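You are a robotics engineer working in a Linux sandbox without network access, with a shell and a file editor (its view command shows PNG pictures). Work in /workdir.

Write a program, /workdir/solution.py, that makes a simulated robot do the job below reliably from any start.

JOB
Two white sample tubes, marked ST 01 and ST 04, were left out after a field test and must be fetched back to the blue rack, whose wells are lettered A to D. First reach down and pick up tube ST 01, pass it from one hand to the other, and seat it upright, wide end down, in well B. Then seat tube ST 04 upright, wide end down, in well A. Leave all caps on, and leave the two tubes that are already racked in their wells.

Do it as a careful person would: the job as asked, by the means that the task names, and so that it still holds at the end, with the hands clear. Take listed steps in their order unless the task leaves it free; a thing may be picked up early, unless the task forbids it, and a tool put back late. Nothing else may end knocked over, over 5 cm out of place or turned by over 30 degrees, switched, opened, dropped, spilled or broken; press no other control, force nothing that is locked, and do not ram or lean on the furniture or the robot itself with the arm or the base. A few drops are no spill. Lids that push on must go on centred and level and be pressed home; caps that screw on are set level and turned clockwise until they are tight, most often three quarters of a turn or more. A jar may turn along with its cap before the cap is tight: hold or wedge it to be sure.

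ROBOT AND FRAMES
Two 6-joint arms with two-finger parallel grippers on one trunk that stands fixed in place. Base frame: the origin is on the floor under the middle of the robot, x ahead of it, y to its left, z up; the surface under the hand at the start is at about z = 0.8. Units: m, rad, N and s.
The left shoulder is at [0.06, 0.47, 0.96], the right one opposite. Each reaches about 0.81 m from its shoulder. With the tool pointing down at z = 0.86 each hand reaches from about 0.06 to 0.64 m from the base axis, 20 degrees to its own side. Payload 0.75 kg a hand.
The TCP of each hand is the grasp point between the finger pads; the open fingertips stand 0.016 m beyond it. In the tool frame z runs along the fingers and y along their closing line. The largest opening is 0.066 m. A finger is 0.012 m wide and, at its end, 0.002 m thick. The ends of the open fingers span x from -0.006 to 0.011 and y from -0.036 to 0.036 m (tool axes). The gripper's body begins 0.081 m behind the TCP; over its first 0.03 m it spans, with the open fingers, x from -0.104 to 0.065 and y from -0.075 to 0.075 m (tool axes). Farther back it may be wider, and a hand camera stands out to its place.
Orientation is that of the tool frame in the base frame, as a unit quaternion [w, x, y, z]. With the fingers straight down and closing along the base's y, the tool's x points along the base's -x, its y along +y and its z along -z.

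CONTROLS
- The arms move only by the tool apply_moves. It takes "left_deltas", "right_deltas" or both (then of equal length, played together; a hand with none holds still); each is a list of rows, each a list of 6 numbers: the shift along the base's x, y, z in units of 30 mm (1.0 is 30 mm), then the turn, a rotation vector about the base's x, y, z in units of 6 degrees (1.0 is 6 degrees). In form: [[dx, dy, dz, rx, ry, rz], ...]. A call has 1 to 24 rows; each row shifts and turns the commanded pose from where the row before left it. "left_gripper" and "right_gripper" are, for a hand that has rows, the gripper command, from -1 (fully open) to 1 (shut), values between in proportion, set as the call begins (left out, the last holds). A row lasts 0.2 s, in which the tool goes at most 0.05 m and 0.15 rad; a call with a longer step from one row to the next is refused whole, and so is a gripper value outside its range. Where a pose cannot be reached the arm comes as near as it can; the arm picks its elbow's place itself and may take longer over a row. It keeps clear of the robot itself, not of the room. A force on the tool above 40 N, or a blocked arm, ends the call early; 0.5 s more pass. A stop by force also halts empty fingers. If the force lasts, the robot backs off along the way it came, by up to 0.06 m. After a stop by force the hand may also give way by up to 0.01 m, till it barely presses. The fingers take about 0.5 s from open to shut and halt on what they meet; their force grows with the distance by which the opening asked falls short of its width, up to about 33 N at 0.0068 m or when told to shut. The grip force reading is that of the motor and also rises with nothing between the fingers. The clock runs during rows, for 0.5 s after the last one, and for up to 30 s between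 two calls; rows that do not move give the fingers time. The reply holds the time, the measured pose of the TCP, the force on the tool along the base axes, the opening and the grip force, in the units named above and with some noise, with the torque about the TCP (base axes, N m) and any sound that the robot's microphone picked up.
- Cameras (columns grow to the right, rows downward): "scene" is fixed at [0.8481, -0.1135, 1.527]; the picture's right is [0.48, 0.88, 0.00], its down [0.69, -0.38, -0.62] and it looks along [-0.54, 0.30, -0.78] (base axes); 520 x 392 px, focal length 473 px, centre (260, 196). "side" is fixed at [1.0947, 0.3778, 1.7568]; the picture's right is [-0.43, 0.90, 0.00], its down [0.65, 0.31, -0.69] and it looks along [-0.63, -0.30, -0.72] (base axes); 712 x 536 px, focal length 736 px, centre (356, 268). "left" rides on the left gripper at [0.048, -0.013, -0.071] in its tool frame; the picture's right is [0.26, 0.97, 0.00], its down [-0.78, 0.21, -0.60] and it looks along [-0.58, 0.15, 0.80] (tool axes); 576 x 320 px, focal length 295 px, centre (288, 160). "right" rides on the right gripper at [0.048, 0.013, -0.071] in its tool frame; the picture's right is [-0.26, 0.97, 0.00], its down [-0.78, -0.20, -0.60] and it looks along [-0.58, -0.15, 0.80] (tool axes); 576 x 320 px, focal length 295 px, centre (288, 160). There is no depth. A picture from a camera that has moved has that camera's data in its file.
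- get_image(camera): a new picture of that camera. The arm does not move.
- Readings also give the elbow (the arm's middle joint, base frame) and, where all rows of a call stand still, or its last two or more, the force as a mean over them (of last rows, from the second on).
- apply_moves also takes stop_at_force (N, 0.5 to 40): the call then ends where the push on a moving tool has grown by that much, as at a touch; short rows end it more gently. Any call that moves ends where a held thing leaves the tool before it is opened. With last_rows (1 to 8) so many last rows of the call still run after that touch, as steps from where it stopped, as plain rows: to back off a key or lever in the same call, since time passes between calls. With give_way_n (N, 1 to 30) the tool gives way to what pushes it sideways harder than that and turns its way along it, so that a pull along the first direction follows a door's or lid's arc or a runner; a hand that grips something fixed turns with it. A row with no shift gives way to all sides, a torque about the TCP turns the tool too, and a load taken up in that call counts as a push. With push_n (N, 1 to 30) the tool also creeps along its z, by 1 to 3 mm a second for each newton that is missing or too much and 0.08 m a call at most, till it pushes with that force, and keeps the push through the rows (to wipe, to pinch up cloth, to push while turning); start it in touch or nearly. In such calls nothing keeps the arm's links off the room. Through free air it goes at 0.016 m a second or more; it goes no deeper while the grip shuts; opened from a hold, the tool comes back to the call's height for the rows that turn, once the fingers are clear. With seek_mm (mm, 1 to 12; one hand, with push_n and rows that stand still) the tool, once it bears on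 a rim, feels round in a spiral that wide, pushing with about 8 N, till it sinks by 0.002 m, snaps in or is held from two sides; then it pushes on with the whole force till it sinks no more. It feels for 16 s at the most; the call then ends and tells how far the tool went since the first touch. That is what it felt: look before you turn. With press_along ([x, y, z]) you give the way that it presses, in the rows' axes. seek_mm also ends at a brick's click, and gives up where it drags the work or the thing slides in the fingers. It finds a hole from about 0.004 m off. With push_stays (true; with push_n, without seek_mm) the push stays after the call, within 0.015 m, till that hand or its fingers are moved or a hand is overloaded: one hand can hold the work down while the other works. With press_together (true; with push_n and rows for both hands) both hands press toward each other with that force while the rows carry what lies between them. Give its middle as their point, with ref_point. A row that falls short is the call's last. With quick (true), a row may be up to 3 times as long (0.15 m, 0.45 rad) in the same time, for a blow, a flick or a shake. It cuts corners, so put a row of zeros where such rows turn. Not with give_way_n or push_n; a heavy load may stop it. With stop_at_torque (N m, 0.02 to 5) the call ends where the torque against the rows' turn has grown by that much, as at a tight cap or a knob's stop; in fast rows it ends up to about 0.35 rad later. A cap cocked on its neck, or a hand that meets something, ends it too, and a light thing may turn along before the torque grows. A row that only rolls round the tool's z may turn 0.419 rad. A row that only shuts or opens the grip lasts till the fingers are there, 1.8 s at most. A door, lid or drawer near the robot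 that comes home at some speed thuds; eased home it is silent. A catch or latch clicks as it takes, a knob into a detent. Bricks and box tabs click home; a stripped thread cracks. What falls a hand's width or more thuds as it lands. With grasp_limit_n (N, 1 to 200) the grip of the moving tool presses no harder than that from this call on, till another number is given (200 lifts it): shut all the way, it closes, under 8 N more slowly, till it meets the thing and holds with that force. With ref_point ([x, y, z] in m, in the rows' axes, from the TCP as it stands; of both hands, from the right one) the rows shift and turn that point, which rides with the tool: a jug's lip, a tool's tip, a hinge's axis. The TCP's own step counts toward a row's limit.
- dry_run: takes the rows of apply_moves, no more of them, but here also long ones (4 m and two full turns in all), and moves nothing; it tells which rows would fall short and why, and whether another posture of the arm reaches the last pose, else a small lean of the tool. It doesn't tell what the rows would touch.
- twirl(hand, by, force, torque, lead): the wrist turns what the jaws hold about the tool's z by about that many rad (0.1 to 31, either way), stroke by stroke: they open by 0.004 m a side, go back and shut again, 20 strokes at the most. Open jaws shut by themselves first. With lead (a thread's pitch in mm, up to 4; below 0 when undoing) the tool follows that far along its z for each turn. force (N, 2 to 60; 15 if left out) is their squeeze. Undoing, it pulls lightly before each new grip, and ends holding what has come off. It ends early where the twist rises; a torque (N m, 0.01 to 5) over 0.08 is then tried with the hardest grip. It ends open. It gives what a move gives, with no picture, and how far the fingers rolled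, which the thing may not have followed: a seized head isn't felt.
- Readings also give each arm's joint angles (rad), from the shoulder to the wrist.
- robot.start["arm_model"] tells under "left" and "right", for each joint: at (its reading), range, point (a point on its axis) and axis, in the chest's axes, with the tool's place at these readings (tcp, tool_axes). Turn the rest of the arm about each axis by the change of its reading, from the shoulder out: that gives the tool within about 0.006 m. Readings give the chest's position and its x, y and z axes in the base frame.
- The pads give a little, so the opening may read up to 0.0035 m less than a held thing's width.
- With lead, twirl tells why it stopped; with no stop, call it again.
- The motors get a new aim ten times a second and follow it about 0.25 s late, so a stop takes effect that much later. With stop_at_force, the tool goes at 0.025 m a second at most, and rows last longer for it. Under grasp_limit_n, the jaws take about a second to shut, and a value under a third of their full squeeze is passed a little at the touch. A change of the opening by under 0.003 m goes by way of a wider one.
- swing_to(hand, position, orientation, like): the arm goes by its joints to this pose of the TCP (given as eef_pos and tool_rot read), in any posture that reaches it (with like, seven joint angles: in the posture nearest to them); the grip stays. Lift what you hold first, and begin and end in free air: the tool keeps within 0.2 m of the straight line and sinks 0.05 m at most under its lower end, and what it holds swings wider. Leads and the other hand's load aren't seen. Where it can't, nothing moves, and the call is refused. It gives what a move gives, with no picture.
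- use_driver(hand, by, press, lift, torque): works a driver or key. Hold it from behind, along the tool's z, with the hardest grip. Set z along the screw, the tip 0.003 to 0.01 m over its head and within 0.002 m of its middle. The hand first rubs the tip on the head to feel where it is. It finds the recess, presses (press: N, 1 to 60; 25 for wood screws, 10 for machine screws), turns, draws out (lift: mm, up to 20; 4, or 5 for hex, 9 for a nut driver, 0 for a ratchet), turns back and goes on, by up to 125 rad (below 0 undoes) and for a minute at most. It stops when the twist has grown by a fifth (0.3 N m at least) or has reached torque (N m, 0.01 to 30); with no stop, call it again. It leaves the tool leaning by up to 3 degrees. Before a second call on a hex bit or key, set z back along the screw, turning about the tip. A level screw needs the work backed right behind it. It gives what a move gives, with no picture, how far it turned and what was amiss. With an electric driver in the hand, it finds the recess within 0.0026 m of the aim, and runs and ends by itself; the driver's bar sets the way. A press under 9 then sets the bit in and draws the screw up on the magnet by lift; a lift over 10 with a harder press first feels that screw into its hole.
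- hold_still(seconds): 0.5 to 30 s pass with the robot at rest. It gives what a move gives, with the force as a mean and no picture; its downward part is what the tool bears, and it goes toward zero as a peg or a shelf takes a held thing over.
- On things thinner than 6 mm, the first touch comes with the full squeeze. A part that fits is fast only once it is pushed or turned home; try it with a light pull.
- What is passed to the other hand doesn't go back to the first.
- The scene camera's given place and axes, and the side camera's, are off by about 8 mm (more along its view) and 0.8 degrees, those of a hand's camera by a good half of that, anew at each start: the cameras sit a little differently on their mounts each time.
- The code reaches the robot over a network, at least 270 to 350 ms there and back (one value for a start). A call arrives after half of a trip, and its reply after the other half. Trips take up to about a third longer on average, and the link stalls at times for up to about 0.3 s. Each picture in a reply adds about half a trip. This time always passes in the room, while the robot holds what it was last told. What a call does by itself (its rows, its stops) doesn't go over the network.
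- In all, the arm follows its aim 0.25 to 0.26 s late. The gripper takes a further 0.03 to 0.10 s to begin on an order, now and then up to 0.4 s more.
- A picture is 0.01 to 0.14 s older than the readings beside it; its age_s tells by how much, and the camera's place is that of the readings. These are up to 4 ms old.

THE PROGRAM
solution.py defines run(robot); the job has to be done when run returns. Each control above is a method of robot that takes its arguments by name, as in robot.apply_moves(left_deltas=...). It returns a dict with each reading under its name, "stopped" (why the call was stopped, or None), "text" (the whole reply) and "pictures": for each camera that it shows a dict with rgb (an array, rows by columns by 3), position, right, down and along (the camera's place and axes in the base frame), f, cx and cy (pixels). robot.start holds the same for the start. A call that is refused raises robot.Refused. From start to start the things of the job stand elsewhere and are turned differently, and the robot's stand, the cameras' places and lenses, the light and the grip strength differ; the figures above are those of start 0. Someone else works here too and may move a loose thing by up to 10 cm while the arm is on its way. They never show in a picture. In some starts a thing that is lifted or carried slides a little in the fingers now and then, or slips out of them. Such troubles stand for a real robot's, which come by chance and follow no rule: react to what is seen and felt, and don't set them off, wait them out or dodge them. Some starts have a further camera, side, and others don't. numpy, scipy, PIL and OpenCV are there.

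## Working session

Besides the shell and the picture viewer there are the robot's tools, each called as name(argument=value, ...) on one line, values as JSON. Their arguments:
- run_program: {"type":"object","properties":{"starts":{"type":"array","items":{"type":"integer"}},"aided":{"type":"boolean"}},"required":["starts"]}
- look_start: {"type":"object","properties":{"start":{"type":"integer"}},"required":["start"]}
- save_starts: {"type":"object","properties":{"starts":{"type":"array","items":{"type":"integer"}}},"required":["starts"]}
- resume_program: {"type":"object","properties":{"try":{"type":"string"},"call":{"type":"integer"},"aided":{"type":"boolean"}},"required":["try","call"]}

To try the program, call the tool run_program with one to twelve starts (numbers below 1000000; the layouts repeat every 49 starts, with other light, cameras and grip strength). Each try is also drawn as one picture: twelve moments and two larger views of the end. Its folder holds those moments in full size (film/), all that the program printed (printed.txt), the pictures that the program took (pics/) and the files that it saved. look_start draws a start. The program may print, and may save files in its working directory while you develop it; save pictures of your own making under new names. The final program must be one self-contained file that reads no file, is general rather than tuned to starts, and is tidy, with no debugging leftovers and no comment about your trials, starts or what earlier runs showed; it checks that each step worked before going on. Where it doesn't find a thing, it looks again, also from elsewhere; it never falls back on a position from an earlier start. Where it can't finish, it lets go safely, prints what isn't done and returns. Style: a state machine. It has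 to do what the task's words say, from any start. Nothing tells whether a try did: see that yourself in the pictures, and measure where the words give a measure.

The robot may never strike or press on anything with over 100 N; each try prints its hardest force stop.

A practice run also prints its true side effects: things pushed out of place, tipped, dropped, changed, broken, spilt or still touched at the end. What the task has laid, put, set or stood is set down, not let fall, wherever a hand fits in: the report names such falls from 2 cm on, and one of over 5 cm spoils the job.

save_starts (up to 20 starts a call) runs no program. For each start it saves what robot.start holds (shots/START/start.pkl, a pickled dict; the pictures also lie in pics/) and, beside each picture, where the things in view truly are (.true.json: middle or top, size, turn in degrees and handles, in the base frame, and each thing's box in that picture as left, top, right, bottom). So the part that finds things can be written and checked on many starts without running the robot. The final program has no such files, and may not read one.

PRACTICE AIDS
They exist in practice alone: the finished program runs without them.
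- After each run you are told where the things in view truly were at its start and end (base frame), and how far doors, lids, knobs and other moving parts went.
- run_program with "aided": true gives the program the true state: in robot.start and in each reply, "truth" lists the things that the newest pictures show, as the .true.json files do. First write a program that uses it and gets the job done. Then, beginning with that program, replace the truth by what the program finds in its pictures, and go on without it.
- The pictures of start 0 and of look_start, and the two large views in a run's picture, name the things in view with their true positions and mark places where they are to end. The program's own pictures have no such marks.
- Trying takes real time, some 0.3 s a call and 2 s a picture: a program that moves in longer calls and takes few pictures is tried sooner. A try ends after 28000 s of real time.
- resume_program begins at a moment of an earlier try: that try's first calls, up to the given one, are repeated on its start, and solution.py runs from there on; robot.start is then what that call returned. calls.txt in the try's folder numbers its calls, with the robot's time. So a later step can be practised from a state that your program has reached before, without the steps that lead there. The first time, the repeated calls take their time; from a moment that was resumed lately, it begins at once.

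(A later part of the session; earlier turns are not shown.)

```bash
cd /workdir; cat dev/fake_all.txt | cut -c1-230; grep -n "SETBACK\|END" runs/011_start*/log.txt | cut -c1-150
```

```text
6  6s rows 643 w35 dq 0.10 fs0 l h157 p22 q3 7 q4 -22 c128 z0.96 | r h85 p8 q3 -82 q4 -70 c39 z0.94 | S q3 75 q4 -57 c22 st0.52 obs az104 el39 d0.35 | l h128 p8 q3 3 q4 -47 c73 z0.93 | S q3 -6 q4 -23 c25 st0.52 obs az-148 el46 d0.
7  6s rows 639 w27 dq 0.11 fs0 l h157 p15 q3 -6 q4 -24 c98 z0.96 | r h99 p22 q3 -90 q4 -53 c17 z0.96 | S q3 -77 q4 65 c23 st0.53 obs az94 el36 d0.38 | l h127 p22 q3 6 q4 -24 c98 z0.93 | S q3 78 q4 47 c38 st0.55 obs az-144 el46 d0.
8  5s rows 643 w31 dq 0.11 fs0 l h157 p15 q3 -9 q4 -21 c59 z0.96 | r h98 p29 q3 70 q4 57 c12 z0.96 | S q3 -66 q4 68 c24 st0.55 obs az88 el33 d0.37 | l h126 p29 q3 3 q4 -18 c111 z0.93 | S q3 67 q4 37 c36 st0.54 obs az-142 el45 d0.3
9  5s rows 632 w34 dq 0.12 fs0 l h157 p15 q3 -50 q4 -37 c47 z0.96 | r h98 p29 q3 71 q4 63 c12 z0.98 | S q3 -66 q4 67 c24 st0.55 obs az93 el40 d0.36 | l h126 p29 q3 6 q4 -19 c111 z0.93 | S q3 67 q4 37 c36 st0.54 obs az-141 el45 d0.
10  5s rows 602 w26 dq 0.11 fs0 l h157 p22 q3 1 q4 -24 c120 z0.96 | r h98 p29 q3 63 q4 78 c11 z1.04 | S q3 -64 q4 75 c25 st0.54 obs az102 el39 d0.37 | l h126 p29 q3 -6 q4 -19 c111 z0.93 | S q3 -1 q4 11 c27 st0.55 obs az-142 el44 d
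11  6s rows 590 w31 dq 0.11 fs0 l h157 p22 q3 4 q4 -25 c128 z0.96 | r h84 p22 q3 -10 q4 -23 c28 z0.95 | S q3 -74 q4 73 c25 st0.53 obs az102 el33 d0.36 | l h127 p15 q3 -59 q4 -55 c85 z0.93 | S q3 -6 q4 -12 c26 st0.53 obs az-144 el4
12  6s rows 654 w23 dq 0.10 fs0 l h157 p22 q3 2 q4 -10 c79 z0.96 | r h98 p29 q3 66 q4 65 c11 z0.98 | S q3 -66 q4 68 c24 st0.55 obs az92 el33 d0.40 | l h127 p22 q3 -4 q4 -28 c98 z0.93 | S q3 78 q4 47 c38 st0.55 obs az-165 el47 d0.2
13  6s rows 634 w24 dq 0.10 fs0 l h157 p15 q3 6 q4 -24 c115 z0.96 | r h99 p15 q3 74 q4 90 c22 z1.07 | S q3 74 q4 -49 c19 st0.47 obs az120 el35 d0.34 | l h127 p22 q3 3 q4 -26 c98 z0.93 | S q3 78 q4 47 c38 st0.55 obs az-165 el46 d0.
14  5s rows 685 w24 dq 0.10 fs0 l h157 p15 q3 -5 q4 -24 c115 z0.96 | r h99 p15 q3 -81 q4 -56 c22 z0.96 | S q3 88 q4 -60 c23 st0.50 obs az107 el42 d0.39 | l h127 p22 q3 1 q4 -23 c98 z0.93 | S q3 78 q4 47 c38 st0.55 obs az-149 el45 
15  6s rows 591 w24 dq 0.11 fs0 l h157 p15 q3 -6 q4 -23 c115 z0.96 | r h98 p29 q3 62 q4 78 c12 z1.11 | S q3 -70 q4 58 c23 st0.53 obs az112 el35 d0.35 | l h126 p29 q3 -4 q4 -19 c111 z0.93 | S q3 67 q4 37 c36 st0.54 obs az-149 el49 
16  6s rows 626 w26 dq 0.11 fs0 l h157 p22 q3 -2 q4 -18 c106 z0.96 | r h84 p15 q3 -0 q4 -29 c33 z0.95 | S q3 73 q4 -50 c19 st0.47 obs az114 el29 d0.35 | l h127 p22 q3 5 q4 -21 c95 z0.93 | S q3 78 q4 47 c38 st0.55 obs az-155 el48 d
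17  6s rows 639 w29 dq 0.12 fs0 l h157 p22 q3 -7 q4 -22 c101 z0.96 | r h99 p22 q3 68 q4 85 c16 z1.04 | S q3 -86 q4 52 c22 st0.50 obs az110 el35 d0.34 | l h127 p22 q3 -5 q4 -27 c98 z0.93 | S q3 78 q4 47 c38 st0.55 obs az-156 el46 d
18  6s rows 640 w27 dq 0.10 fs0 l h157 p22 q3 4 q4 -17 c98 z0.96 | r h99 p22 q3 79 q4 66 c16 z0.96 | S q3 -77 q4 60 c23 st0.55 obs az95 el44 d0.34 | l h126 p36 q3 42 q4 101 c111 z0.93 | S q3 57 q4 50 c40 st0.54 obs az-145 el40 d0.
19  5s rows 630 w29 dq 0.11 fs0 l h157 p22 q3 3 q4 -23 c84 z0.96 | r h99 p22 q3 -97 q4 -64 c16 z0.96 | S q3 -70 q4 82 c25 st0.55 obs az93 el33 d0.35 | l h126 p29 q3 -2 q4 -20 c111 z0.93 | S q3 -1 q4 11 c27 st0.55 obs az-143 el45 d
20  5s rows 646 w27 dq 0.11 fs0 l h157 p22 q3 2 q4 -18 c57 z0.96 | r h84 p22 q3 4 q4 -13 c28 z0.94 | S q3 -78 q4 64 c23 st0.53 obs az84 el37 d0.31 | l h127 p22 q3 -6 q4 -24 c98 z0.93 | S q3 78 q4 47 c38 st0.55 obs az-159 el47 d0.2
21  5s rows 675 w28 dq 0.11 fs0 l h157 p22 q3 7 q4 -18 c47 z0.96 | r h99 p22 q3 79 q4 66 c16 z0.98 | S q3 -77 q4 60 c23 st0.55 obs az86 el47 d0.32 | l h126 p29 q3 -7 q4 -18 c111 z0.93 | S q3 68 q4 54 c40 st0.54 obs az-170 el47 d0.
22  5s rows 645 w29 dq 0.11 fs0 l h157 p15 q3 -47 q4 -34 c49 z0.96 | r h84 p22 q3 1 q4 -9 c29 z0.95 | S q3 -73 q4 73 c24 st0.56 obs az90 el29 d0.36 | l h127 p22 q3 -2 q4 -28 c98 z0.93 | S q3 78 q4 47 c38 st0.55 obs az-148 el49 d0.
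23  5s rows 649 w26 dq 0.11 fs0 l h156 p29 q3 -2 q4 -14 c85 z0.96 | r h84 p22 q3 1 q4 -21 c27 z0.95 | S q3 -78 q4 60 c23 st0.55 obs az96 el37 d0.33 | l h126 p36 q3 -34 q4 107 c111 z0.93 | S q3 57 q4 50 c40 st0.54 obs az-165 el45 d
24  5s rows 681 w33 dq 0.11 fs0 l h156 p29 q3 -1 q4 -14 c141 z0.96 | r h99 p22 q3 69 q4 81 c16 z0.99 | S q3 -77 q4 60 c23 st0.55 obs az108 el39 d0.35 | l h127 p22 q3 -64 q4 -45 c98 z0.93 | S q3 76 q4 59 c40 st0.55 obs az-154 el47 
25  4s rows 682 w35 dq 0.11 fs0 l h157 p22 q3 6 q4 -20 c44 z0.96 | r h99 p22 q3 -82 q4 -44 c16 z0.98 | S q3 -78 q4 58 c23 st0.55 obs az98 el45 d0.35 | l h128 p8 q3 42 q4 -58 c73 z0.93 | S q3 -6 q4 -23 c25 st0.52 obs az-137 el44 d0
26  5s rows 659 w30 dq 0.11 fs0 l h157 p22 q3 7 q4 -25 c128 z0.96 | r h98 p29 q3 74 q4 61 c11 z0.97 | S q3 -66 q4 68 c24 st0.55 obs az100 el44 d0.37 | l h126 p29 q3 1 q4 -18 c111 z0.93 | S q3 67 q4 37 c36 st0.54 obs az-152 el51 d0
27  5s rows 648 w26 dq 0.10 fs0 l h157 p22 q3 -4 q4 -20 c128 z0.96 | r h84 p22 q3 -1 q4 -12 c28 z1.01 | S q3 -78 q4 60 c23 st0.55 obs az94 el40 d0.31 | l h127 p22 q3 68 q4 -47 c98 z0.93 | S q3 76 q4 59 c40 st0.55 obs az-143 el43 d
28  4s rows 616 w26 dq 0.11 fs0 l h157 p15 q3 -16 q4 -19 c89 z0.96 | r h84 p22 q3 73 q4 75 c29 z0.95 | S q3 -80 q4 48 c21 st0.56 obs az105 el45 d0.39 | l h126 p36 q3 -2 q4 -8 c111 z0.93 | S q3 1 q4 17 c26 st0.53 obs az-135 el35 d0
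29  5s rows 647 w22 dq 0.10 fs0 l h157 p22 q3 4 q4 -18 c63 z0.96 | r h98 p29 q3 73 q4 56 c11 z0.95 | S q3 -67 q4 65 c24 st0.55 obs az98 el30 d0.41 | l h128 p8 q3 46 q4 -60 c73 z0.93 | S q3 6 q4 -16 c25 st0.56 obs az-139 el46 d0.31
30  6s rows 623 w25 dq 0.10 fs0 l h157 p15 q3 2 q4 -20 c89 z0.96 | r h99 p22 q3 71 q4 78 c17 z0.98 | S q3 -78 q4 58 c23 st0.55 obs az101 el34 d0.36 | l h128 p8 q3 -1 q4 -50 c73 z0.93 | S q3 -6 q4 -23 c25 st0.52 obs az-135 el46 d0.
31  6s rows 580 w25 dq 0.11 fs0 l h156 p29 q3 -3 q4 -13 c126 z0.96 | r h84 p22 q3 -1 q4 -21 c27 z0.94 | S q3 -73 q4 73 c24 st0.56 obs az94 el31 d0.33 | l h127 p22 q3 49 q4 106 c98 z0.93 | S q3 78 q4 47 c38 st0.55 obs az-164 el45 d
32  5s rows 697 w26 dq 0.10 fs0 l h157 p22 q3 5 q4 -19 c128 z0.96 | r h99 p22 q3 -90 q4 -52 c16 z0.95 | S q3 -74 q4 69 c24 st0.54 obs az95 el36 d0.37 | l h127 p22 q3 -5 q4 -27 c98 z0.93 | S q3 78 q4 47 c38 st0.55 obs az-144 el43 d
33  5s rows 744 w32 dq 0.10 fs0 l h157 p22 q3 64 q4 94 c115 z0.96 | r h85 p8 q3 -85 q4 -73 c39 z0.96 | S q3 83 q4 -58 c22 st0.56 obs az96 el39 d0.31 | l h127 p22 q3 -49 q4 108 c98 z0.93 | S q3 79 q4 44 c35 st0.55 obs az-161 el43 d
34  5s rows 660 w27 dq 0.10 fs0 l h157 p22 q3 1 q4 -23 c128 z0.96 | r h99 p22 q3 -101 q4 -65 c16 z0.96 | S q3 -78 q4 58 c23 st0.55 obs az96 el44 d0.36 | l h128 p8 q3 2 q4 -51 c73 z0.93 | S q3 -6 q4 -23 c25 st0.52 obs az-144 el40 d
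35  5s rows 625 w25 dq 0.11 fs0 l h157 p22 q3 4 q4 -19 c82 z0.96 | r h98 p29 q3 64 q4 76 c11 z1.03 | S q3 -66 q4 68 c24 st0.55 obs az95 el36 d0.35 | l h126 p29 q3 -5 q4 -19 c111 z0.93 | S q3 67 q4 37 c36 st0.54 obs az-148 el46 d0.
36  8s rows 627 w23 dq 0.11 fs0 l h157 p22 q3 -1 q4 -19 c126 z0.96 | r h98 p29 q3 73 q4 63 c11 z0.96 | S q3 -66 q4 68 c24 st0.55 obs az104 el41 d0.38 | l h126 p29 q3 8 q4 -18 c111 z0.93 | S q3 67 q4 37 c36 st0.54 obs az-149 el42 d
37  14s rows 621 w23 dq 0.11 fs0 l h157 p15 q3 4 q4 -23 c115 z0.96 | r h98 p29 q3 69 q4 69 c12 z0.95 | S q3 -72 q4 47 c21 st0.54 obs az107 el35 d0.34 | l h128 p8 q3 0 q4 -50 c73 z0.93 | S q3 -6 q4 -23 c25 st0.52 obs az-142 el39 d0
38  15s rows 666 w26 dq 0.11 fs0 l h157 p22 q3 -7 q4 -24 c92 z0.96 | r h85 p8 q3 -62 q4 -53 c39 z0.96 | S q3 83 q4 -58 c22 st0.56 obs az111 el45 d0.38 | l h126 p36 q3 -0 q4 -7 c111 z0.93 | S q3 1 q4 17 c26 st0.53 obs az-139 el43 d
39  10s rows 702 w30 dq 0.11 fs0 l h157 p22 q3 6 q4 -17 c124 z0.96 | r h98 p29 q3 69 q4 67 c11 z0.96 | S q3 -66 q4 68 c24 st0.55 obs az100 el36 d0.37 | l h127 p22 q3 -55 q4 103 c98 z0.93 | S q3 78 q4 47 c38 st0.55 obs az-150 el46 
40  9s rows 652 w26 dq 0.11 fs0 l h157 p22 q3 -1 q4 -22 c119 z0.96 | r h99 p22 q3 -96 q4 -56 c16 z0.95 | S q3 -78 q4 58 c23 st0.55 obs az101 el41 d0.37 | l h128 p8 q3 -2 q4 -51 c73 z0.93 | S q3 -6 q4 -23 c25 st0.52 obs az-149 el47
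41  14s rows 710 w36 dq 0.11 fs0 l h157 p22 q3 -6 q4 -15 c119 z0.96 | r h85 p8 q3 -60 q4 -55 c39 z0.97 | S q3 81 q4 -63 c22 st0.53 obs az105 el40 d0.36 | l h127 p22 q3 -5 q4 -27 c98 z0.93 | S q3 76 q4 59 c40 st0.55 obs az-159 el47
42  16s rows 699 w31 dq 0.10 fs0 l h157 p22 q3 0 q4 -23 c91 z0.96 | r h85 p8 q3 -89 q4 -78 c39 z0.94 | S q3 83 q4 -58 c22 st0.56 obs az107 el39 d0.36 | l h127 p22 q3 53 q4 105 c98 z0.93 | S q3 79 q4 44 c35 st0.55 obs az-151 el43 d
43  10s rows 655 w28 dq 0.10 fs0 l h157 p22 q3 -7 q4 -16 c128 z0.96 | r h99 p22 q3 69 q4 82 c16 z1.05 | S q3 -90 q4 48 c20 st0.49 obs az109 el40 d0.33 | l h127 p22 q3 -3 q4 -27 c98 z0.93 | S q3 78 q4 47 c38 st0.55 obs az-156 el45 
44  9s rows 665 w27 dq 0.11 fs0 l h156 p29 q3 0 q4 -13 c135 z0.96 | r h99 p15 q3 6 q4 -27 c21 z0.98 | S q3 -86 q4 63 c23 st0.55 obs az92 el36 d0.32 | l h126 p36 q3 -39 q4 103 c111 z0.93 | S q3 57 q4 50 c40 st0.54 obs az-163 el46 d
45  8s rows 768 w40 dq 0.11 fs0 l h157 p22 q3 69 q4 84 c113 z0.96 | r h85 p8 q3 -57 q4 -55 c39 z0.95 | S q3 85 q4 -66 c23 st0.55 obs az88 el39 d0.32 | l h127 p22 q3 63 q4 -44 c98 z0.93 | S q3 76 q4 59 c40 st0.55 obs az-142 el46 d0
46  9s rows 645 w30 dq 0.11 fs0 l h157 p22 q3 -9 q4 -16 c110 z0.96 | r h99 p22 q3 -92 q4 -50 c16 z0.97 | S q3 -78 q4 58 c23 st0.55 obs az112 el41 d0.38 | l h128 p8 q3 49 q4 -62 c73 z0.93 | S q3 -6 q4 -23 c25 st0.52 obs az-145 el42
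47  9s rows 625 w24 dq 0.10 fs0 l h157 p22 q3 -2 q4 -17 c93 z0.96 | r h84 p22 q3 6 q4 -16 c28 z0.98 | S q3 -79 q4 58 c23 st0.55 obs az112 el35 d0.34 | l h128 p8 q3 49 q4 -61 c73 z0.93 | S q3 -6 q4 -23 c25 st0.52 obs az-139 el41 d0
48  11s rows 606 w25 dq 0.09 fs0 l h157 p22 q3 -7 q4 -19 c128 z0.96 | r h84 p15 q3 -4 q4 -23 c34 z1.01 | S q3 -80 q4 76 c24 st0.56 obs az87 el38 d0.34 | l h127 p22 q3 55 q4 104 c98 z0.93 | S q3 78 q4 47 c38 st0.55 obs az-161 el48 
runs/011_start16/log.txt:152: 189.3 #125 !! SETBACK the tube cannot be made out at the rack
runs/011_start16/log.txt:180: 222.2 #139 !! SETBACK there is no clear way for the right hand
runs/011_start16/log.txt:200: 222.2 #143 !! SETBACK there is no clear way for the right hand
runs/011_start16/log.txt:220: 222.2 #147 !! SETBACK there is no clear way for the right hand
runs/011_start16/log.txt:240: 222.2 #151 !! SETBACK there is no clear way for the right hand
runs/011_start16/log.txt:260: 222.2 #155 !! SETBACK there is no clear way for the right hand
runs/011_start16/log.txt:280: 222.2 #159 !! SETBACK there is no clear way for the right hand
runs/011_start16/log.txt:300: 222.2 #163 !! SETBACK there is no clear way for the right hand
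runs/011_start16/log.txt:320: 222.2 #167 !! SETBACK there is no clear way for the right hand
runs/011_start16/log.txt:340: 222.2 #171 !! SETBACK there is no clear way for the right hand
runs/011_start16/log.txt:360: 222.2 #175 !! SETBACK there is no clear way for the right hand
runs/011_start16/log.txt:380: 222.2 #179 !! SETBACK there is no clear way for the right hand
runs/011_start16/log.txt:400: 222.2 #183 !! SETBACK there is no clear way for the right hand
runs/011_start16/log.txt:464: 331.7 #224 !! SETBACK the tube cannot be made out at the rack
runs/011_start16/log.txt:665: 573.1 #372 !! SETBACK the tube cannot be made out at the rack
runs/011_start16/log.txt:770: 687.6 #444 END real 1427 cpu 125 pics 216
runs/011_start17/log.txt:275: 312.0 #187 END real 660 cpu 58 pics 90
runs/011_start18/log.txt:291: 353.2 #227 END real 780 cpu 59 pics 99
runs/011_start24/log.txt:294: 327.9 #211 END real 707 cpu 60 pics 100
```

```bash
cd /workdir; awk '/== HOVER/{f=1} f' runs/011_start16/log.txt | head -90 | cut -c1-220
```

```text
  98.0 #62 == HOVER right ST 01
  98.0 #63   truth new [([0.273, 0.006, 0.954], 4)]
  98.0 #63   track 15 F ('like 0.80 35/38', [-0.2, 15.7, 5.4], [-1.5, -3.7, -0.2])
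  98.0 #63   grip right h 91.8 off [-8.7, 7.4] pitch 10.9 roll 3.1 0.0152
  98.0 #63   route right 4 cpu 0.8 q [55.5, 35.5, 85.0, 78.0, -47.7, -54.7] p [ 0.535 -0.043  0.975]
 103.0 #64   arrived right miss [1.2, -0.6, 0.9] dq [-0.2, 0.2, -0.1, 0.3, -0.6, 0.2]
 112.3 #66   arrived right miss [0.2, 2.2, 6.9] dq [0.1, -0.1, -0.8, -0.5, 0.1, -0.1]
 112.3 #67   truth new [([0.473, -0.075, 1.143], 14)]
 115.1 #68   arrived right miss [-0.2, 3.8, 7.4] dq [0.3, 0.0, -0.9, -0.5, -0.1, 0.3]
 115.1 #69   truth new [([0.455, -0.056, 1.095], 4)]
 117.8 #70   arrived right miss [2.8, 2.4, 7.9] dq [-0.1, 0.1, -1.0, -0.3, -0.2, -0.1]
 117.8 #71   truth new [([0.485, -0.044, 1.036], 4)]
 120.7 #72   arrived right miss [2.5, 1.8, 7.1] dq [-0.2, -0.2, -0.6, -0.5, 0.3, 0.3]
 120.7 #72 == OBSERVE right ST 01
 120.7 #72   route left 3 cpu 0.2 q [31.2, 34.7, 60.5, 26.9, 64.1, -84.8] p [0.54  0.096 0.981]
 120.7 #73   truth new [([0.514, -0.039, 0.972], 4), ([0.441, 0.031, 0.896], 3)]
 123.9 #74   arrived left miss [4.0, -2.3, 3.3] dq [-0.2, 0.4, -0.8, -0.3, 0.0, 0.4]
 128.0 #77   arrived left miss [1.9, -0.7, 4.3] dq [-0.3, 0.1, -0.7, 0.8, 0.3, -0.6]
 129.7 #78   arrived left miss [2.9, -3.7, 5.5] dq [0.1, 0.2, -0.9, 0.6, -0.4, -0.3]
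 132.3 #80   arrived left miss [3.2, -5.5, 4.8] dq [0.3, 0.5, -1.5, 0.1, -0.0, 0.2]
 132.3 #81   rack left (58, 64, [16.5, -16.7, 5.3])
 132.3 #81   error left [6.8, 12.2, 5.1] [-3.5, 2.8, 8.6] misfit [0.7, -3.5, -4.7]
 132.3 #81 == ALIGN right ST 01
 132.3 #82   rack left (58, 72, [-0.2, -0.7, 0.2])
 132.3 #82   error left [7.5, 11.7, 6.3] [-3.1, 2.7, 8.3] misfit [-1.5, -1.9, -3.4]
 132.3 #83   rack F (88, 108, [-0.3, 0.2, -0.9])
 132.3 #84   rack F None
 132.3 #84   track 16 lF ('like 0.46 58/64', [-15.5, 22.3, 0.5], [3.2, -2.1, -0.1])
 132.3 #84   measure foot [-24.9, 45.4, 69.3] c [-18.6, 42.7, 69.0] tilt [3.8, -1.6] TRUE c [-19.0, 44.0, 69.0] tilt 4 ft [0.875, 1.069]
 138.6 #85   glided right lead [-0.3, -2.8, -0.0, -0.8, -0.2, 0.4] miss [1.1, -2.3, 1.1] [-0.1, -0.3, -0.1]
 138.6 #86   rack left (51, 67, [0.3, 1.0, -0.4])
 138.6 #86   error left [7.8, 12.3, 4.9] [-3.6, 2.8, 8.2] misfit [-0.3, -1.6, -1.6]
 138.6 #87   truth new [([0.533, -0.079, 0.955], 1)]
 138.6 #87   rack F (87, 107, [-0.2, 0.1, -0.8])
 138.6 #88   rack F None
 138.6 #88   track 17 lF ('like 0.49 63/76', [0.6, 0.0, 0.3], [0.5, 0.1, -0.0])
 138.6 #88   measure foot [-2.0, 2.2, 51.3] c [-0.7, 2.3, 51.3] tilt [0.8, 0.0] TRUE c [-1.0, 3.0, 52.0] tilt 0 ft [0.86, 1.05]
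 150.7 #94   glided right lead [0.1, -2.4, -0.8, -0.7, -0.4, 0.4] miss [0.7, -1.0, -2.0] [-0.1, 0.0, 0.2]
 150.7 #95   rack left (53, 68, [-0.0, 0.3, 0.1])
 150.7 #95   error left [7.9, 12.3, 4.5] [-3.7, 2.8, 8.1] misfit [-0.1, -1.5, -0.8]
 150.7 #96   truth new [([0.533, -0.08, 0.943], 0)]
 150.7 #96   rack F (79, 103, [-0.1, 0.1, -1.0])
 150.7 #97   rack F None
 150.7 #97   track 18 lF ('like 0.56 60/76', [-0.3, 0.6, -0.3], [-0.2, 0.0, -0.0])
 150.7 #97   measure foot [-0.5, 1.9, 38.8] c [-0.8, 1.7, 38.8] tilt [-0.2, -0.1] TRUE c [-1.0, 3.0, 40.0] tilt 0 ft [0.848, 1.038]
 162.6 #103   glided right lead [0.2, -1.9, -0.4, -0.1, 0.1, -0.1] miss [1.3, 0.3, -0.4] [0.2, -0.3, -0.0]
 162.6 #104   rack left (54, 69, [-0.1, -0.3, 0.2])
 162.6 #104   error left [8.4, 12.2, 4.8] [-3.5, 2.8, 8.1] misfit [-0.4, -1.0, -0.7]
 162.6 #105   rack F (75, 102, [-0.1, 0.2, -1.0])
 162.6 #106   rack F None
 162.6 #106   track 19 lF ('like 0.49 64/76', [0.1, -0.3, 0.1], [0.0, -0.2, 0.0])
 162.6 #106   measure foot [-1.7, -0.5, 37.5] c [-1.2, -0.5, 37.5] tilt [0.3, 0.0] TRUE c [-1.0, 1.0, 38.0] tilt 0 ft [0.846, 1.036]
 174.6 #112   glided right lead [0.3, -3.0, -0.2, 0.1, 0.0, -0.7] miss [-0.6, 0.9, -1.8] [-0.1, 0.0, 0.0]
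 174.6 #113   rack left (57, 69, [0.3, -0.3, -0.2])
 174.6 #113   error left [8.3, 12.2, 5.4] [-3.4, 2.8, 8.0] misfit [-0.8, -0.9, -0.8]
 174.6 #114   rack F (77, 100, [-0.1, 0.4, -1.0])
 174.6 #115   rack F None
 174.6 #115   track 20 lF ('like 0.51 64/76', [-0.3, -0.5, 0.2], [0.0, -0.2, -0.0])
 174.6 #115   measure foot [0.3, -0.7, 39.0] c [0.3, -1.3, 39.0] tilt [0.0, -0.3] TRUE c [0.0, 0.0, 40.0] tilt 0 ft [0.848, 1.038]
 174.6 #115 == LOWER right ST 01
 182.9 #118   glided right lead [-0.2, -0.7, -0.9, -0.8, -0.6, 0.5] miss [0.9, -1.0, 2.0] [0.3, 0.0, -0.4]
 184.6 #119   glided right lead [-0.2, -0.5, -0.7, -0.4, -0.4, 0.3] miss [-0.8, -0.4, 0.3] [0.1, 0.2, -0.0]
 189.3 #122   glided right lead [0.1, -2.9, -0.3, 0.6, 0.2, -0.7] miss [-0.8, 0.6, -1.9] [-0.2, 0.1, 0.1]
 189.3 #123   rack left None
 189.3 #124   truth new [([0.534, -0.082, 0.924], 0)]
 189.3 #124   rack F (73, 89, [-0.3, 0.1, -1.0])
 189.3 #125   rack F None
 189.3 #125 !! SETBACK the tube cannot be made out at the rack
 189.3 #125 == DRAW_BACK right ST 01
 194.9 #126   glided left lead [0.1, -0.4, -0.9, 0.3, -0.0, 0.1] miss [2.6, -0.6, 1.4] [-0.2, -0.0, -0.1]
 200.7 #127   glided right lead [-0.0, -2.6, -1.0, -0.3, 0.0, -0.2] miss [2.1, -0.7, 4.4] [0.3, -0.8, -0.3]
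 200.7 #127 == SURVEY right ST 01
 200.7 #128   truth new [([0.532, -0.08, 1.141], 1)]
 200.7 #129   rack F (116, 141, [-2.9, -1.1, -0.0])
 200.7 #129   rack F (84, 133, [-3.8, -1.5, -0.1])
 200.7 #129   rack F None
 200.7 #129   rack F None
 200.7 #129   rack F (102, 121, [-2.2, -1.7, -5.3])
 200.7 #129   rack F (36, 39, [0.1, -1.1, -0.8])
 200.7 #129   stays None ST 04 [0.446 0.039 0.8  ] cam [1.12 0.41 2.04]
 200.7 #129   stays None ST 04 [0.446 0.039 0.8  ] cam [0.54 0.85 1.74]
 200.7 #129   route left 2 cpu 0.0 q [16.5, -27.7, 107.6, -2.6, 72.0, -6.0] p [0.356 0.397 1.133]
 214.7 #130   arrived left miss [0.7, 1.3, -0.7] dq [-0.3, -0.3, 0.5, -0.1, -0.5, 0.1]
 214.7 #130   route right 2 cpu 0.0 q [14.5, -27.7, 108.2, 1.9, 69.5, 0.3] p [ 0.372 -0.393  1.126]
 222.2 #135   arrived right miss [-0.0, -2.2, -1.0] dq [-0.2, -0.0, 0.0, -0.3, 0.3, 0.4]
 222.2 #136   truth new [([0.355, -0.387, 1.136], 52)]
 222.2 #137   stock [ 0.545 -0.102  0.8  ] [('ST 04', [0.446, 0.039, 0.8], [0.0, 0.0, 1.0]), ('ST 01', [0.294, -0.394, 1.075], [0.76, 0.22, 0.62])] [([0.437, 0.029, 0.895], 0)]
 222.2 #137 == CHOOSE right ST 01
 222.2 #137 == HOVER right ST 01
 222.2 #138   track 21 F None
```

```bash
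cd /workdir; sed -n 1,72p runs/011_start16/log.txt | cut -c1-200; sed -n 163,182p runs/011_start16/log.txt | cut -c1-200;  sed -n 400,470p runs/011_start16/log.txt | cut -c1-200
```

```text
   0.0 #0 == SURVEY None None
   0.0 #1   truth new [([0.542, 0.174, 0.895], 0), ([0.437, 0.029, 0.895], 0), ([0.534, -0.148, 0.903], 0), ([0.534, -0.214, 0.903], 0)]
   0.0 #2   rack F (111, 141, [-10.7, -12.3, -13.0])
   0.0 #2   rack F (76, 133, [-10.9, -12.0, -11.9])
   0.0 #2   rack F (104, 130, [1.1, -2.7, 1.3])
   0.0 #2   rack F (87, 130, [1.0, -10.5, -6.1])
   0.0 #2   rack F (108, 124, [5.1, 1.7, -18.7])
   0.0 #2   rack F (85, 98, [-7.8, -4.6, 1.2])
   0.0 #2   stays False None [0. 0. 0.] cam [1.12 0.41 2.04]
   0.0 #2   stays False None [0. 0. 0.] cam [0.54 0.85 1.73]
   0.0 #2   stays False None [0. 0. 0.] cam [1.12 0.41 2.04]
   0.0 #2   stays False None [0. 0. 0.] cam [0.54 0.85 1.73]
   0.0 #2   stock [ 0.545 -0.102  0.8  ] [(None, [0.446, 0.039, 0.8], [0.0, 0.0, 1.0]), (None, [0.552, 0.184, 0.8], [0.0, 0.0, 1.0])] [([0.542, 0.174, 0.895], 0), ([0.437, 0.029, 0.895], 0)]
   0.0 #2 == IDENTIFY None None
   0.0 #3   track 1 F ('like 0.86 34/38', [0.1, 0.0, 0.2], [0.0, -0.5, -0.0])
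   0.0 #3   label [0.45 0.04 0.8 ] None
   0.0 #3   track 2 F ('like 0.93 31/38', [-2.0, 0.4, 1.5], [-0.3, -0.4, -0.0])
   0.0 #3   label [0.55 0.19 0.8 ] None
   0.0 #4   track 3 F ('like 0.81 31/38', [2.3, -0.6, -2.7], [0.1, 0.3, -0.0])
   0.0 #4   label [0.45 0.04 0.8 ] None
   0.0 #4   track 4 F ('like 0.82 34/38', [-0.0, -0.8, -2.2], [-0.1, 0.4, -0.0])
   0.0 #4   label [0.55 0.18 0.8 ] ('ST 01', np.float64(1.0))
   0.0 #6   rack right (77, 99, [-19.1, -0.2, -2.6])
   0.0 #6   error right [19.4, 9.6, 1.8] [-2.3, 0.1, 0.2] misfit [-8.0, 5.9, -5.4]
   0.0 #6 == CHOOSE None None
   0.0 #6   route right 2 cpu 0.0 q [14.9, -27.7, 108.0, 2.1, 70.0, 0.2] p [ 0.365 -0.384  1.128]
  15.8 #9   arrived right miss [0.9, -0.8, -1.4] dq [-0.1, -0.2, 0.5, -0.1, -0.6, -0.3]
  15.8 #9 == REACH left ST 01
  15.8 #9   route left 2 cpu 0.0 q [25.8, 18.0, 68.4, 1.8, 81.6, -4.1] p [0.499 0.251 1.05 ]
  23.3 #14   arrived left miss [2.3, -2.7, 3.9] dq [0.2, 0.1, -0.8, 0.0, -0.1, 0.0]
  23.3 #16   rack left (43, 71, [-46.9, 70.7, -22.5])
  23.3 #16   error left [17.9, -55.3, 3.5] [-3.7, -0.3, 5.4] misfit [-12.9, -8.5, -3.5]
  23.3 #16   track 5 l None
  23.3 #16   track 6 l ('like 0.49 26/30', [0.0, -63.6, -8.4], [-5.5, 5.3, -0.5])
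  23.3 #16   error left [28.3, -5.7, 21.3] [1.8, 5.0, 8.3] misfit [-17.1, 10.1, -20.2]
  23.3 #16   route left 3 cpu 0.3 q [28.5, 5.7, 130.8, -14.8, -21.9, 1.8] p [0.484 0.227 0.957]
  29.6 #18   arrived left miss [0.5, -1.4, -1.1] dq [0.1, 0.2, 0.4, 0.9, -0.9, -1.3]
  31.8 #20   arrived left miss [2.0, 1.1, -2.9] dq [-0.3, 0.4, 0.3, 0.7, -0.9, -0.7]
  34.0 #22   arrived left miss [0.6, 0.6, -2.8] dq [-0.1, 0.4, 0.4, 0.7, -1.0, -0.5]
  34.0 #22 == GRASP left ST 01
  34.0 #24   track 7 l ('like 0.62 16/17', [7.9, -12.2, -1.3], [-0.5, 1.7, -0.0])
  34.0 #24   error left [6.0, 11.3, 9.5] [-7.2, 2.6, 7.0] misfit [-2.9, 0.0, -3.1]
  39.7 #26   glided left lead [0.3, -0.2, -0.6, 0.9, -0.2, -0.5] miss [-0.0, 0.4, -0.5] [0.1, -0.2, -0.1]
  39.7 #27   track 8 l ('like 0.57 16/16', [0.6, -1.4, 0.5], [-0.8, 0.3, -0.0])
  39.7 #27   error left [6.7, 14.3, 9.4] [-6.9, 3.7, 7.0] misfit [-3.0, 0.1, -1.7]
  44.5 #29   glided left lead [0.1, -0.4, -0.5, 1.2, -0.4, -1.0] miss [1.1, 1.0, 3.8] [-0.0, -0.2, 0.1]
  44.5 #30   track 9 l ('like 0.58 13/14', [-0.0, -1.3, 0.4], [0.9, -0.4, -0.0])
  44.5 #30   error left [6.8, 16.5, 8.7] [-7.5, 2.9, 6.7] misfit [-1.7, 0.3, -1.4]
  44.5 #30   glided left lead [0.1, -0.4, -0.5, 1.2, -0.4, -1.0] miss [-0.7, -0.1, 3.9] [0.4, 0.7, 0.2]
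  47.8 #31   closed left 0.0136
  47.8 #31 == LIFT left ST 01
  51.8 #33   glided left lead [0.2, -2.6, -0.8, 1.5, 0.0, -1.5] miss [0.7, 0.2, -0.8] [-0.0, -0.1, 0.1]
  51.8 #34   truth new [([0.543, 0.178, 0.947], 0)]
  51.8 #34   track 10 F ('like 0.43 19/23', [-2.3, 2.9, -1.8], [-0.2, -0.9, -0.0])
  51.8 #34   grip left h 153.6 off [2.9, 1.8] pitch 20.9 roll 0.3 0.0136
  51.8 #34 == PRESENT left ST 01
  51.8 #34   route left 3 cpu 0.4 q [65.0, 5.4, 116.9, -19.2, -8.1, 7.3] p [ 0.285 -0.008  1.015]
  57.1 #36   arrived left miss [-0.5, -0.4, -2.1] dq [0.3, 0.1, 0.1, 4.8, -0.1, -4.7]
  57.1 #37   truth new [([0.4, 0.198, 1.014], 2)]
  59.2 #38   arrived left miss [2.2, -4.3, 6.2] dq [0.2, 0.3, -0.9, -0.7, -0.3, 0.6]
  59.2 #39   truth new [([0.371, 0.132, 0.994], 0)]
  62.8 #41   arrived left miss [-0.5, -5.6, 6.3] dq [0.1, 0.2, -0.9, -2.2, -0.4, 1.9]
  62.8 #42   truth new [([0.269, 0.005, 0.955], 3), ([0.53, -0.115, 0.819], 0)]
  62.8 #42   track 11 F ('like 0.43 20/23', [-2.6, 12.8, 2.7], [1.3, -2.6, -0.1])
  62.8 #42   grip left h 153.6 off [2.9, 1.8] pitch 20.9 roll 0.3 0.0136
  62.8 #42 == REACH right ST 01
  62.8 #42   route right 3 cpu 0.2 q [32.7, 24.2, 115.1, -83.1, -76.0, 41.2] p [ 0.31  -0.076  0.954]
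  70.6 #46   arrived right miss [-1.8, 2.2, -0.7] dq [0.2, 0.0, 0.1, 0.1, -0.4, 0.2]
  73.4 #48   arrived right miss [-1.8, 1.9, 0.3] dq [0.3, 0.1, 0.0, 0.5, -0.3, 0.0]
  76.4 #50   arrived right miss [-1.4, 0.7, -0.3] dq [0.2, 0.2, 0.2, 0.4, -0.3, 0.0]
  78.3 #51   arrived right miss [0.5, 0.5, 1.0] dq [0.0, -0.1, -0.0, 0.1, -0.1, 0.3]
  78.3 #51 == GRASP right ST 01
 200.7 #129   rack F (36, 39, [0.1, -1.1, -0.8])
 200.7 #129   stays None ST 04 [0.446 0.039 0.8  ] cam [1.12 0.41 2.04]
 200.7 #129   stays None ST 04 [0.446 0.039 0.8  ] cam [0.54 0.85 1.74]
 200.7 #129   route left 2 cpu 0.0 q [16.5, -27.7, 107.6, -2.6, 72.0, -6.0] p [0.356 0.397 1.133]
 214.7 #130   arrived left miss [0.7, 1.3, -0.7] dq [-0.3, -0.3, 0.5, -0.1, -0.5, 0.1]
 214.7 #130   route right 2 cpu 0.0 q [14.5, -27.7, 108.2, 1.9, 69.5, 0.3] p [ 0.372 -0.393  1.126]
 222.2 #135   arrived right miss [-0.0, -2.2, -1.0] dq [-0.2, -0.0, 0.0, -0.3, 0.3, 0.4]
 222.2 #136   truth new [([0.355, -0.387, 1.136], 52)]
 222.2 #137   stock [ 0.545 -0.102  0.8  ] [('ST 04', [0.446, 0.039, 0.8], [0.0, 0.0, 1.0]), ('ST 01', [0.294, -0.394, 1.075], [0.76, 0.22, 0.62])] [([0.437, 0.029, 0.895], 0)]
 222.2 #137 == CHOOSE right ST 01
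 222.2 #137 == HOVER right ST 01
 222.2 #138   track 21 F None
 222.2 #138   track 22 F None
 222.2 #139   track 23 F ('like 0.53 34/38', [3.8, -1.7, -0.6], [0.1, 1.4, -0.6])
 222.2 #139   grip right h 92.0 off [5.4, -18.2] pitch 7.7 roll 0.3 0.0149
 222.2 #139   route right None cpu 0.0 q [57.3, 44.6, 70.1, 90.4, -68.1, -65.6] p [ 0.547 -0.068  0.975]
 222.2 #139   route right None cpu 0.0 q [57.3, 44.6, 70.1, 90.4, -68.1, -65.6] p [ 0.547 -0.068  0.975]
 222.2 #139 !! SETBACK there is no clear way for the right hand
 222.2 #139 == DRAW_BACK right ST 01
 222.2 #139   glided left lead [-0.3, -1.3, 0.1, 0.1, -0.3, 0.1] miss [0.0, 0.0, 0.0] [0.0, 0.0, 0.0]
 222.2 #183 !! SETBACK there is no clear way for the right hand
 222.2 #183 == DRAW_BACK right ST 01
 222.2 #183   glided left lead [-0.3, -1.3, 0.1, 0.1, -0.3, 0.1] miss [0.0, 0.0, 0.0] [0.0, 0.0, 0.0]
 222.2 #183   glided right lead [-0.2, -1.4, 0.0, -0.3, 0.3, 0.4] miss [0.0, 0.0, 0.0] [0.0, 0.0, 0.0]
 222.2 #183 == SURVEY right ST 01
 222.2 #185   rack F (114, 141, [1.9, 1.5, 4.1])
 222.2 #185   rack F (78, 133, [1.1, 1.2, 4.4])
 222.2 #185   rack F (106, 130, [1.9, 6.0, 0.2])
 222.2 #185   rack F (89, 130, [1.7, -1.7, -6.6])
 222.2 #185   rack F (95, 118, [-0.4, 0.5, 0.8])
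 222.2 #185   rack F (93, 109, [-0.9, 0.2, -0.1])
 222.2 #185   stock [ 0.554 -0.098  0.8  ] [('ST 04', [0.446, 0.039, 0.8], [0.0, 0.0, 1.0]), ('ST 01', [0.294, -0.394, 1.075], [0.76, 0.22, 0.62])] [([0.437, 0.029, 0.895], 0)]
 222.2 #185 == CHOOSE right ST 01
 222.2 #185 == HOVER right ST 01
 222.2 #186   track 57 F None
 222.2 #186   track 58 F None
 222.2 #187   track 59 F ('like 0.55 34/38', [4.0, 0.4, 1.9], [0.6, -0.2, -0.6])
 222.2 #187   grip right h 92.0 off [5.4, -18.2] pitch 7.7 roll 0.3 0.0149
 222.2 #187   route right 2 cpu 0.0 q [56.2, 44.9, 69.4, 88.9, -64.8, -65.8] p [ 0.558 -0.063  0.975]
 289.7 #191   arrived right miss [0.6, 1.1, 9.5] dq [0.1, -0.1, -1.0, 0.3, -0.5, -0.1]
 289.7 #192   truth new [([0.562, -0.076, 1.132], 13)]
 292.2 #193   arrived right miss [-0.4, 0.9, 8.6] dq [0.2, -0.3, -0.4, -0.8, -0.4, 0.5]
 292.2 #194   truth new [([0.569, -0.06, 1.09], 12)]
 294.9 #195   arrived right miss [0.2, 2.1, 9.7] dq [0.2, -0.3, -0.8, -0.5, -0.3, -0.0]
 294.9 #196   truth new [([0.561, -0.054, 1.034], 8)]
 297.8 #197   arrived right miss [0.2, 3.0, 8.1] dq [0.2, -0.2, -0.9, -0.2, -0.4, -0.5]
 297.8 #197 == OBSERVE right ST 01
 297.8 #197   route left 2 cpu 0.0 q [34.7, 19.6, 88.5, 27.8, 45.0, -73.8] p [0.474 0.122 0.972]
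 301.7 #198   arrived left miss [4.1, -4.6, 3.3] dq [0.2, 0.5, -0.9, 0.4, -0.4, -0.1]
 301.7 #199   truth new [([0.535, -0.057, 0.971], 1)]
 304.2 #200   arrived left miss [2.6, -3.3, 3.6] dq [0.0, 0.1, -0.4, 1.0, -0.6, -0.9]
 304.2 #201   rack left (76, 105, [-8.7, -5.0, -1.6])
 304.2 #201   error left [20.8, 18.1, 6.7] [-3.6, 2.8, 7.5] misfit [0.4, 4.3, -0.3]
 304.2 #201 == ALIGN right ST 01
 304.2 #202   rack left (75, 108, [0.1, 0.1, -0.3])
 304.2 #202   error left [21.9, 18.9, 6.3] [-3.8, 2.8, 7.2] misfit [0.7, 4.4, -0.2]
 304.2 #203   rack F (89, 106, [-0.2, -0.0, 0.0])
 304.2 #204   rack F (53, 70, [0.1, 0.3, 0.5])
 304.2 #204   track 60 lFF ('like 0.39 83/110', [0.8, 8.1, 1.3], [-1.5, -0.3, 0.0])
 304.2 #204   measure foot [2.2, 25.8, 67.7] c [1.1, 25.8, 67.7] tilt [-0.7, 0.0] TRUE c [1.0, 26.0, 67.0] tilt 1 ft [0.875, 1.066]
 309.7 #205   glided right lead [0.0, -2.9, -0.1, -0.4, -0.2, 0.2] miss [-0.3, -2.4, -2.1] [0.0, 0.2, 0.4]
 309.7 #206   rack left (76, 96, [0.2, 0.3, 0.3])
 309.7 #206   error left [22.4, 18.8, 6.0] [-3.8, 2.8, 7.0] misfit [0.5, 4.3, 0.0]
 309.7 #207   rack F (89, 106, [-0.0, 0.1, 0.3])
 309.7 #208   rack F (52, 71, [0.0, 0.3, 0.4])
 309.7 #208   track 61 lFF ('like 0.44 90/114', [-0.8, -0.3, 0.1], [0.1, 0.2, -0.0])
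 309.7 #208   measure foot [-0.2, 1.8, 54.2] c [-0.4, 2.1, 54.2] tilt [-0.1, 0.2] TRUE c [-1.0, 2.0, 54.0] tilt 0 ft [0.862, 1.053]
 315.8 #210   glided right lead [-0.0, -0.5, -0.1, -0.6, -0.4, 0.2] miss [-0.4, 0.4, 1.6] [-0.2, 0.1, -0.0]
 315.8 #211   rack left (62, 91, [0.0, -0.6, -0.4])
 315.8 #211   error left [22.4, 19.4, 6.5] [-3.7, 2.6, 6.9] misfit [0.3, 3.9, -0.6]
 315.8 #212   truth new [([0.534, -0.083, 0.938], 0)]
 315.8 #212   rack F (75, 101, [0.1, 0.1, 0.1])
 315.8 #213   rack F (47, 69, [0.1, 0.1, 0.2])
 315.8 #213   track 62 lFF ('like 0.49 83/114', [-0.5, -0.5, -0.1], [0.0, -0.4, -0.0])
 315.8 #213   measure foot [-0.1, 0.3, 35.4] c [-0.1, -0.7, 35.4] tilt [-0.0, -0.6] TRUE c [0.0, -1.0, 35.0] tilt 0 ft [0.842, 1.033]
 315.8 #213 == LOWER right ST 01
 325.1 #217   glided right lead [0.3, -0.9, -0.9, -0.5, -0.2, -0.1] miss [0.2, 0.5, 2.9] [-0.3, -0.1, 0.3]
 326.8 #218   glided right lead [0.2, -0.3, -1.0, -0.6, -0.3, -0.0] miss [0.4, -0.3, -0.2] [-0.1, -0.2, -0.0]
 331.7 #221   glided right lead [0.0, -3.2, 0.3, -0.4, 0.1, 0.2] miss [-0.5, -1.0, -2.5] [-0.1, 0.2, -0.0]
 331.7 #222   rack left None
 331.7 #223   rack F (73, 90, [-0.1, 0.1, 0.1])
 331.7 #224   rack F (42, 55, [0.3, -0.2, -0.0])
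 331.7 #224   track 63 FF None
 331.7 #224   track 64 FF None
 331.7 #224 !! SETBACK the tube cannot be made out at the rack
 331.7 #224 == DRAW_BACK right ST 01
 338.0 #225   glided left lead [-0.0, -2.8, -0.2, 0.2, -0.3, 0.2] miss [3.1, 0.9, 4.4] [-0.1, -0.2, 0.8]
 343.7 #226   glided right lead [0.0, -3.0, -0.8, -0.5, 0.0, 0.1] miss [0.3, 1.4, 5.7] [0.5, -0.6, -0.0]
 343.7 #226 == SURVEY right ST 01
 343.7 #228   rack F (115, 141, [1.9, 1.3, 4.0])
 343.7 #228   rack F (84, 133, [0.6, 0.8, 3.6])
```

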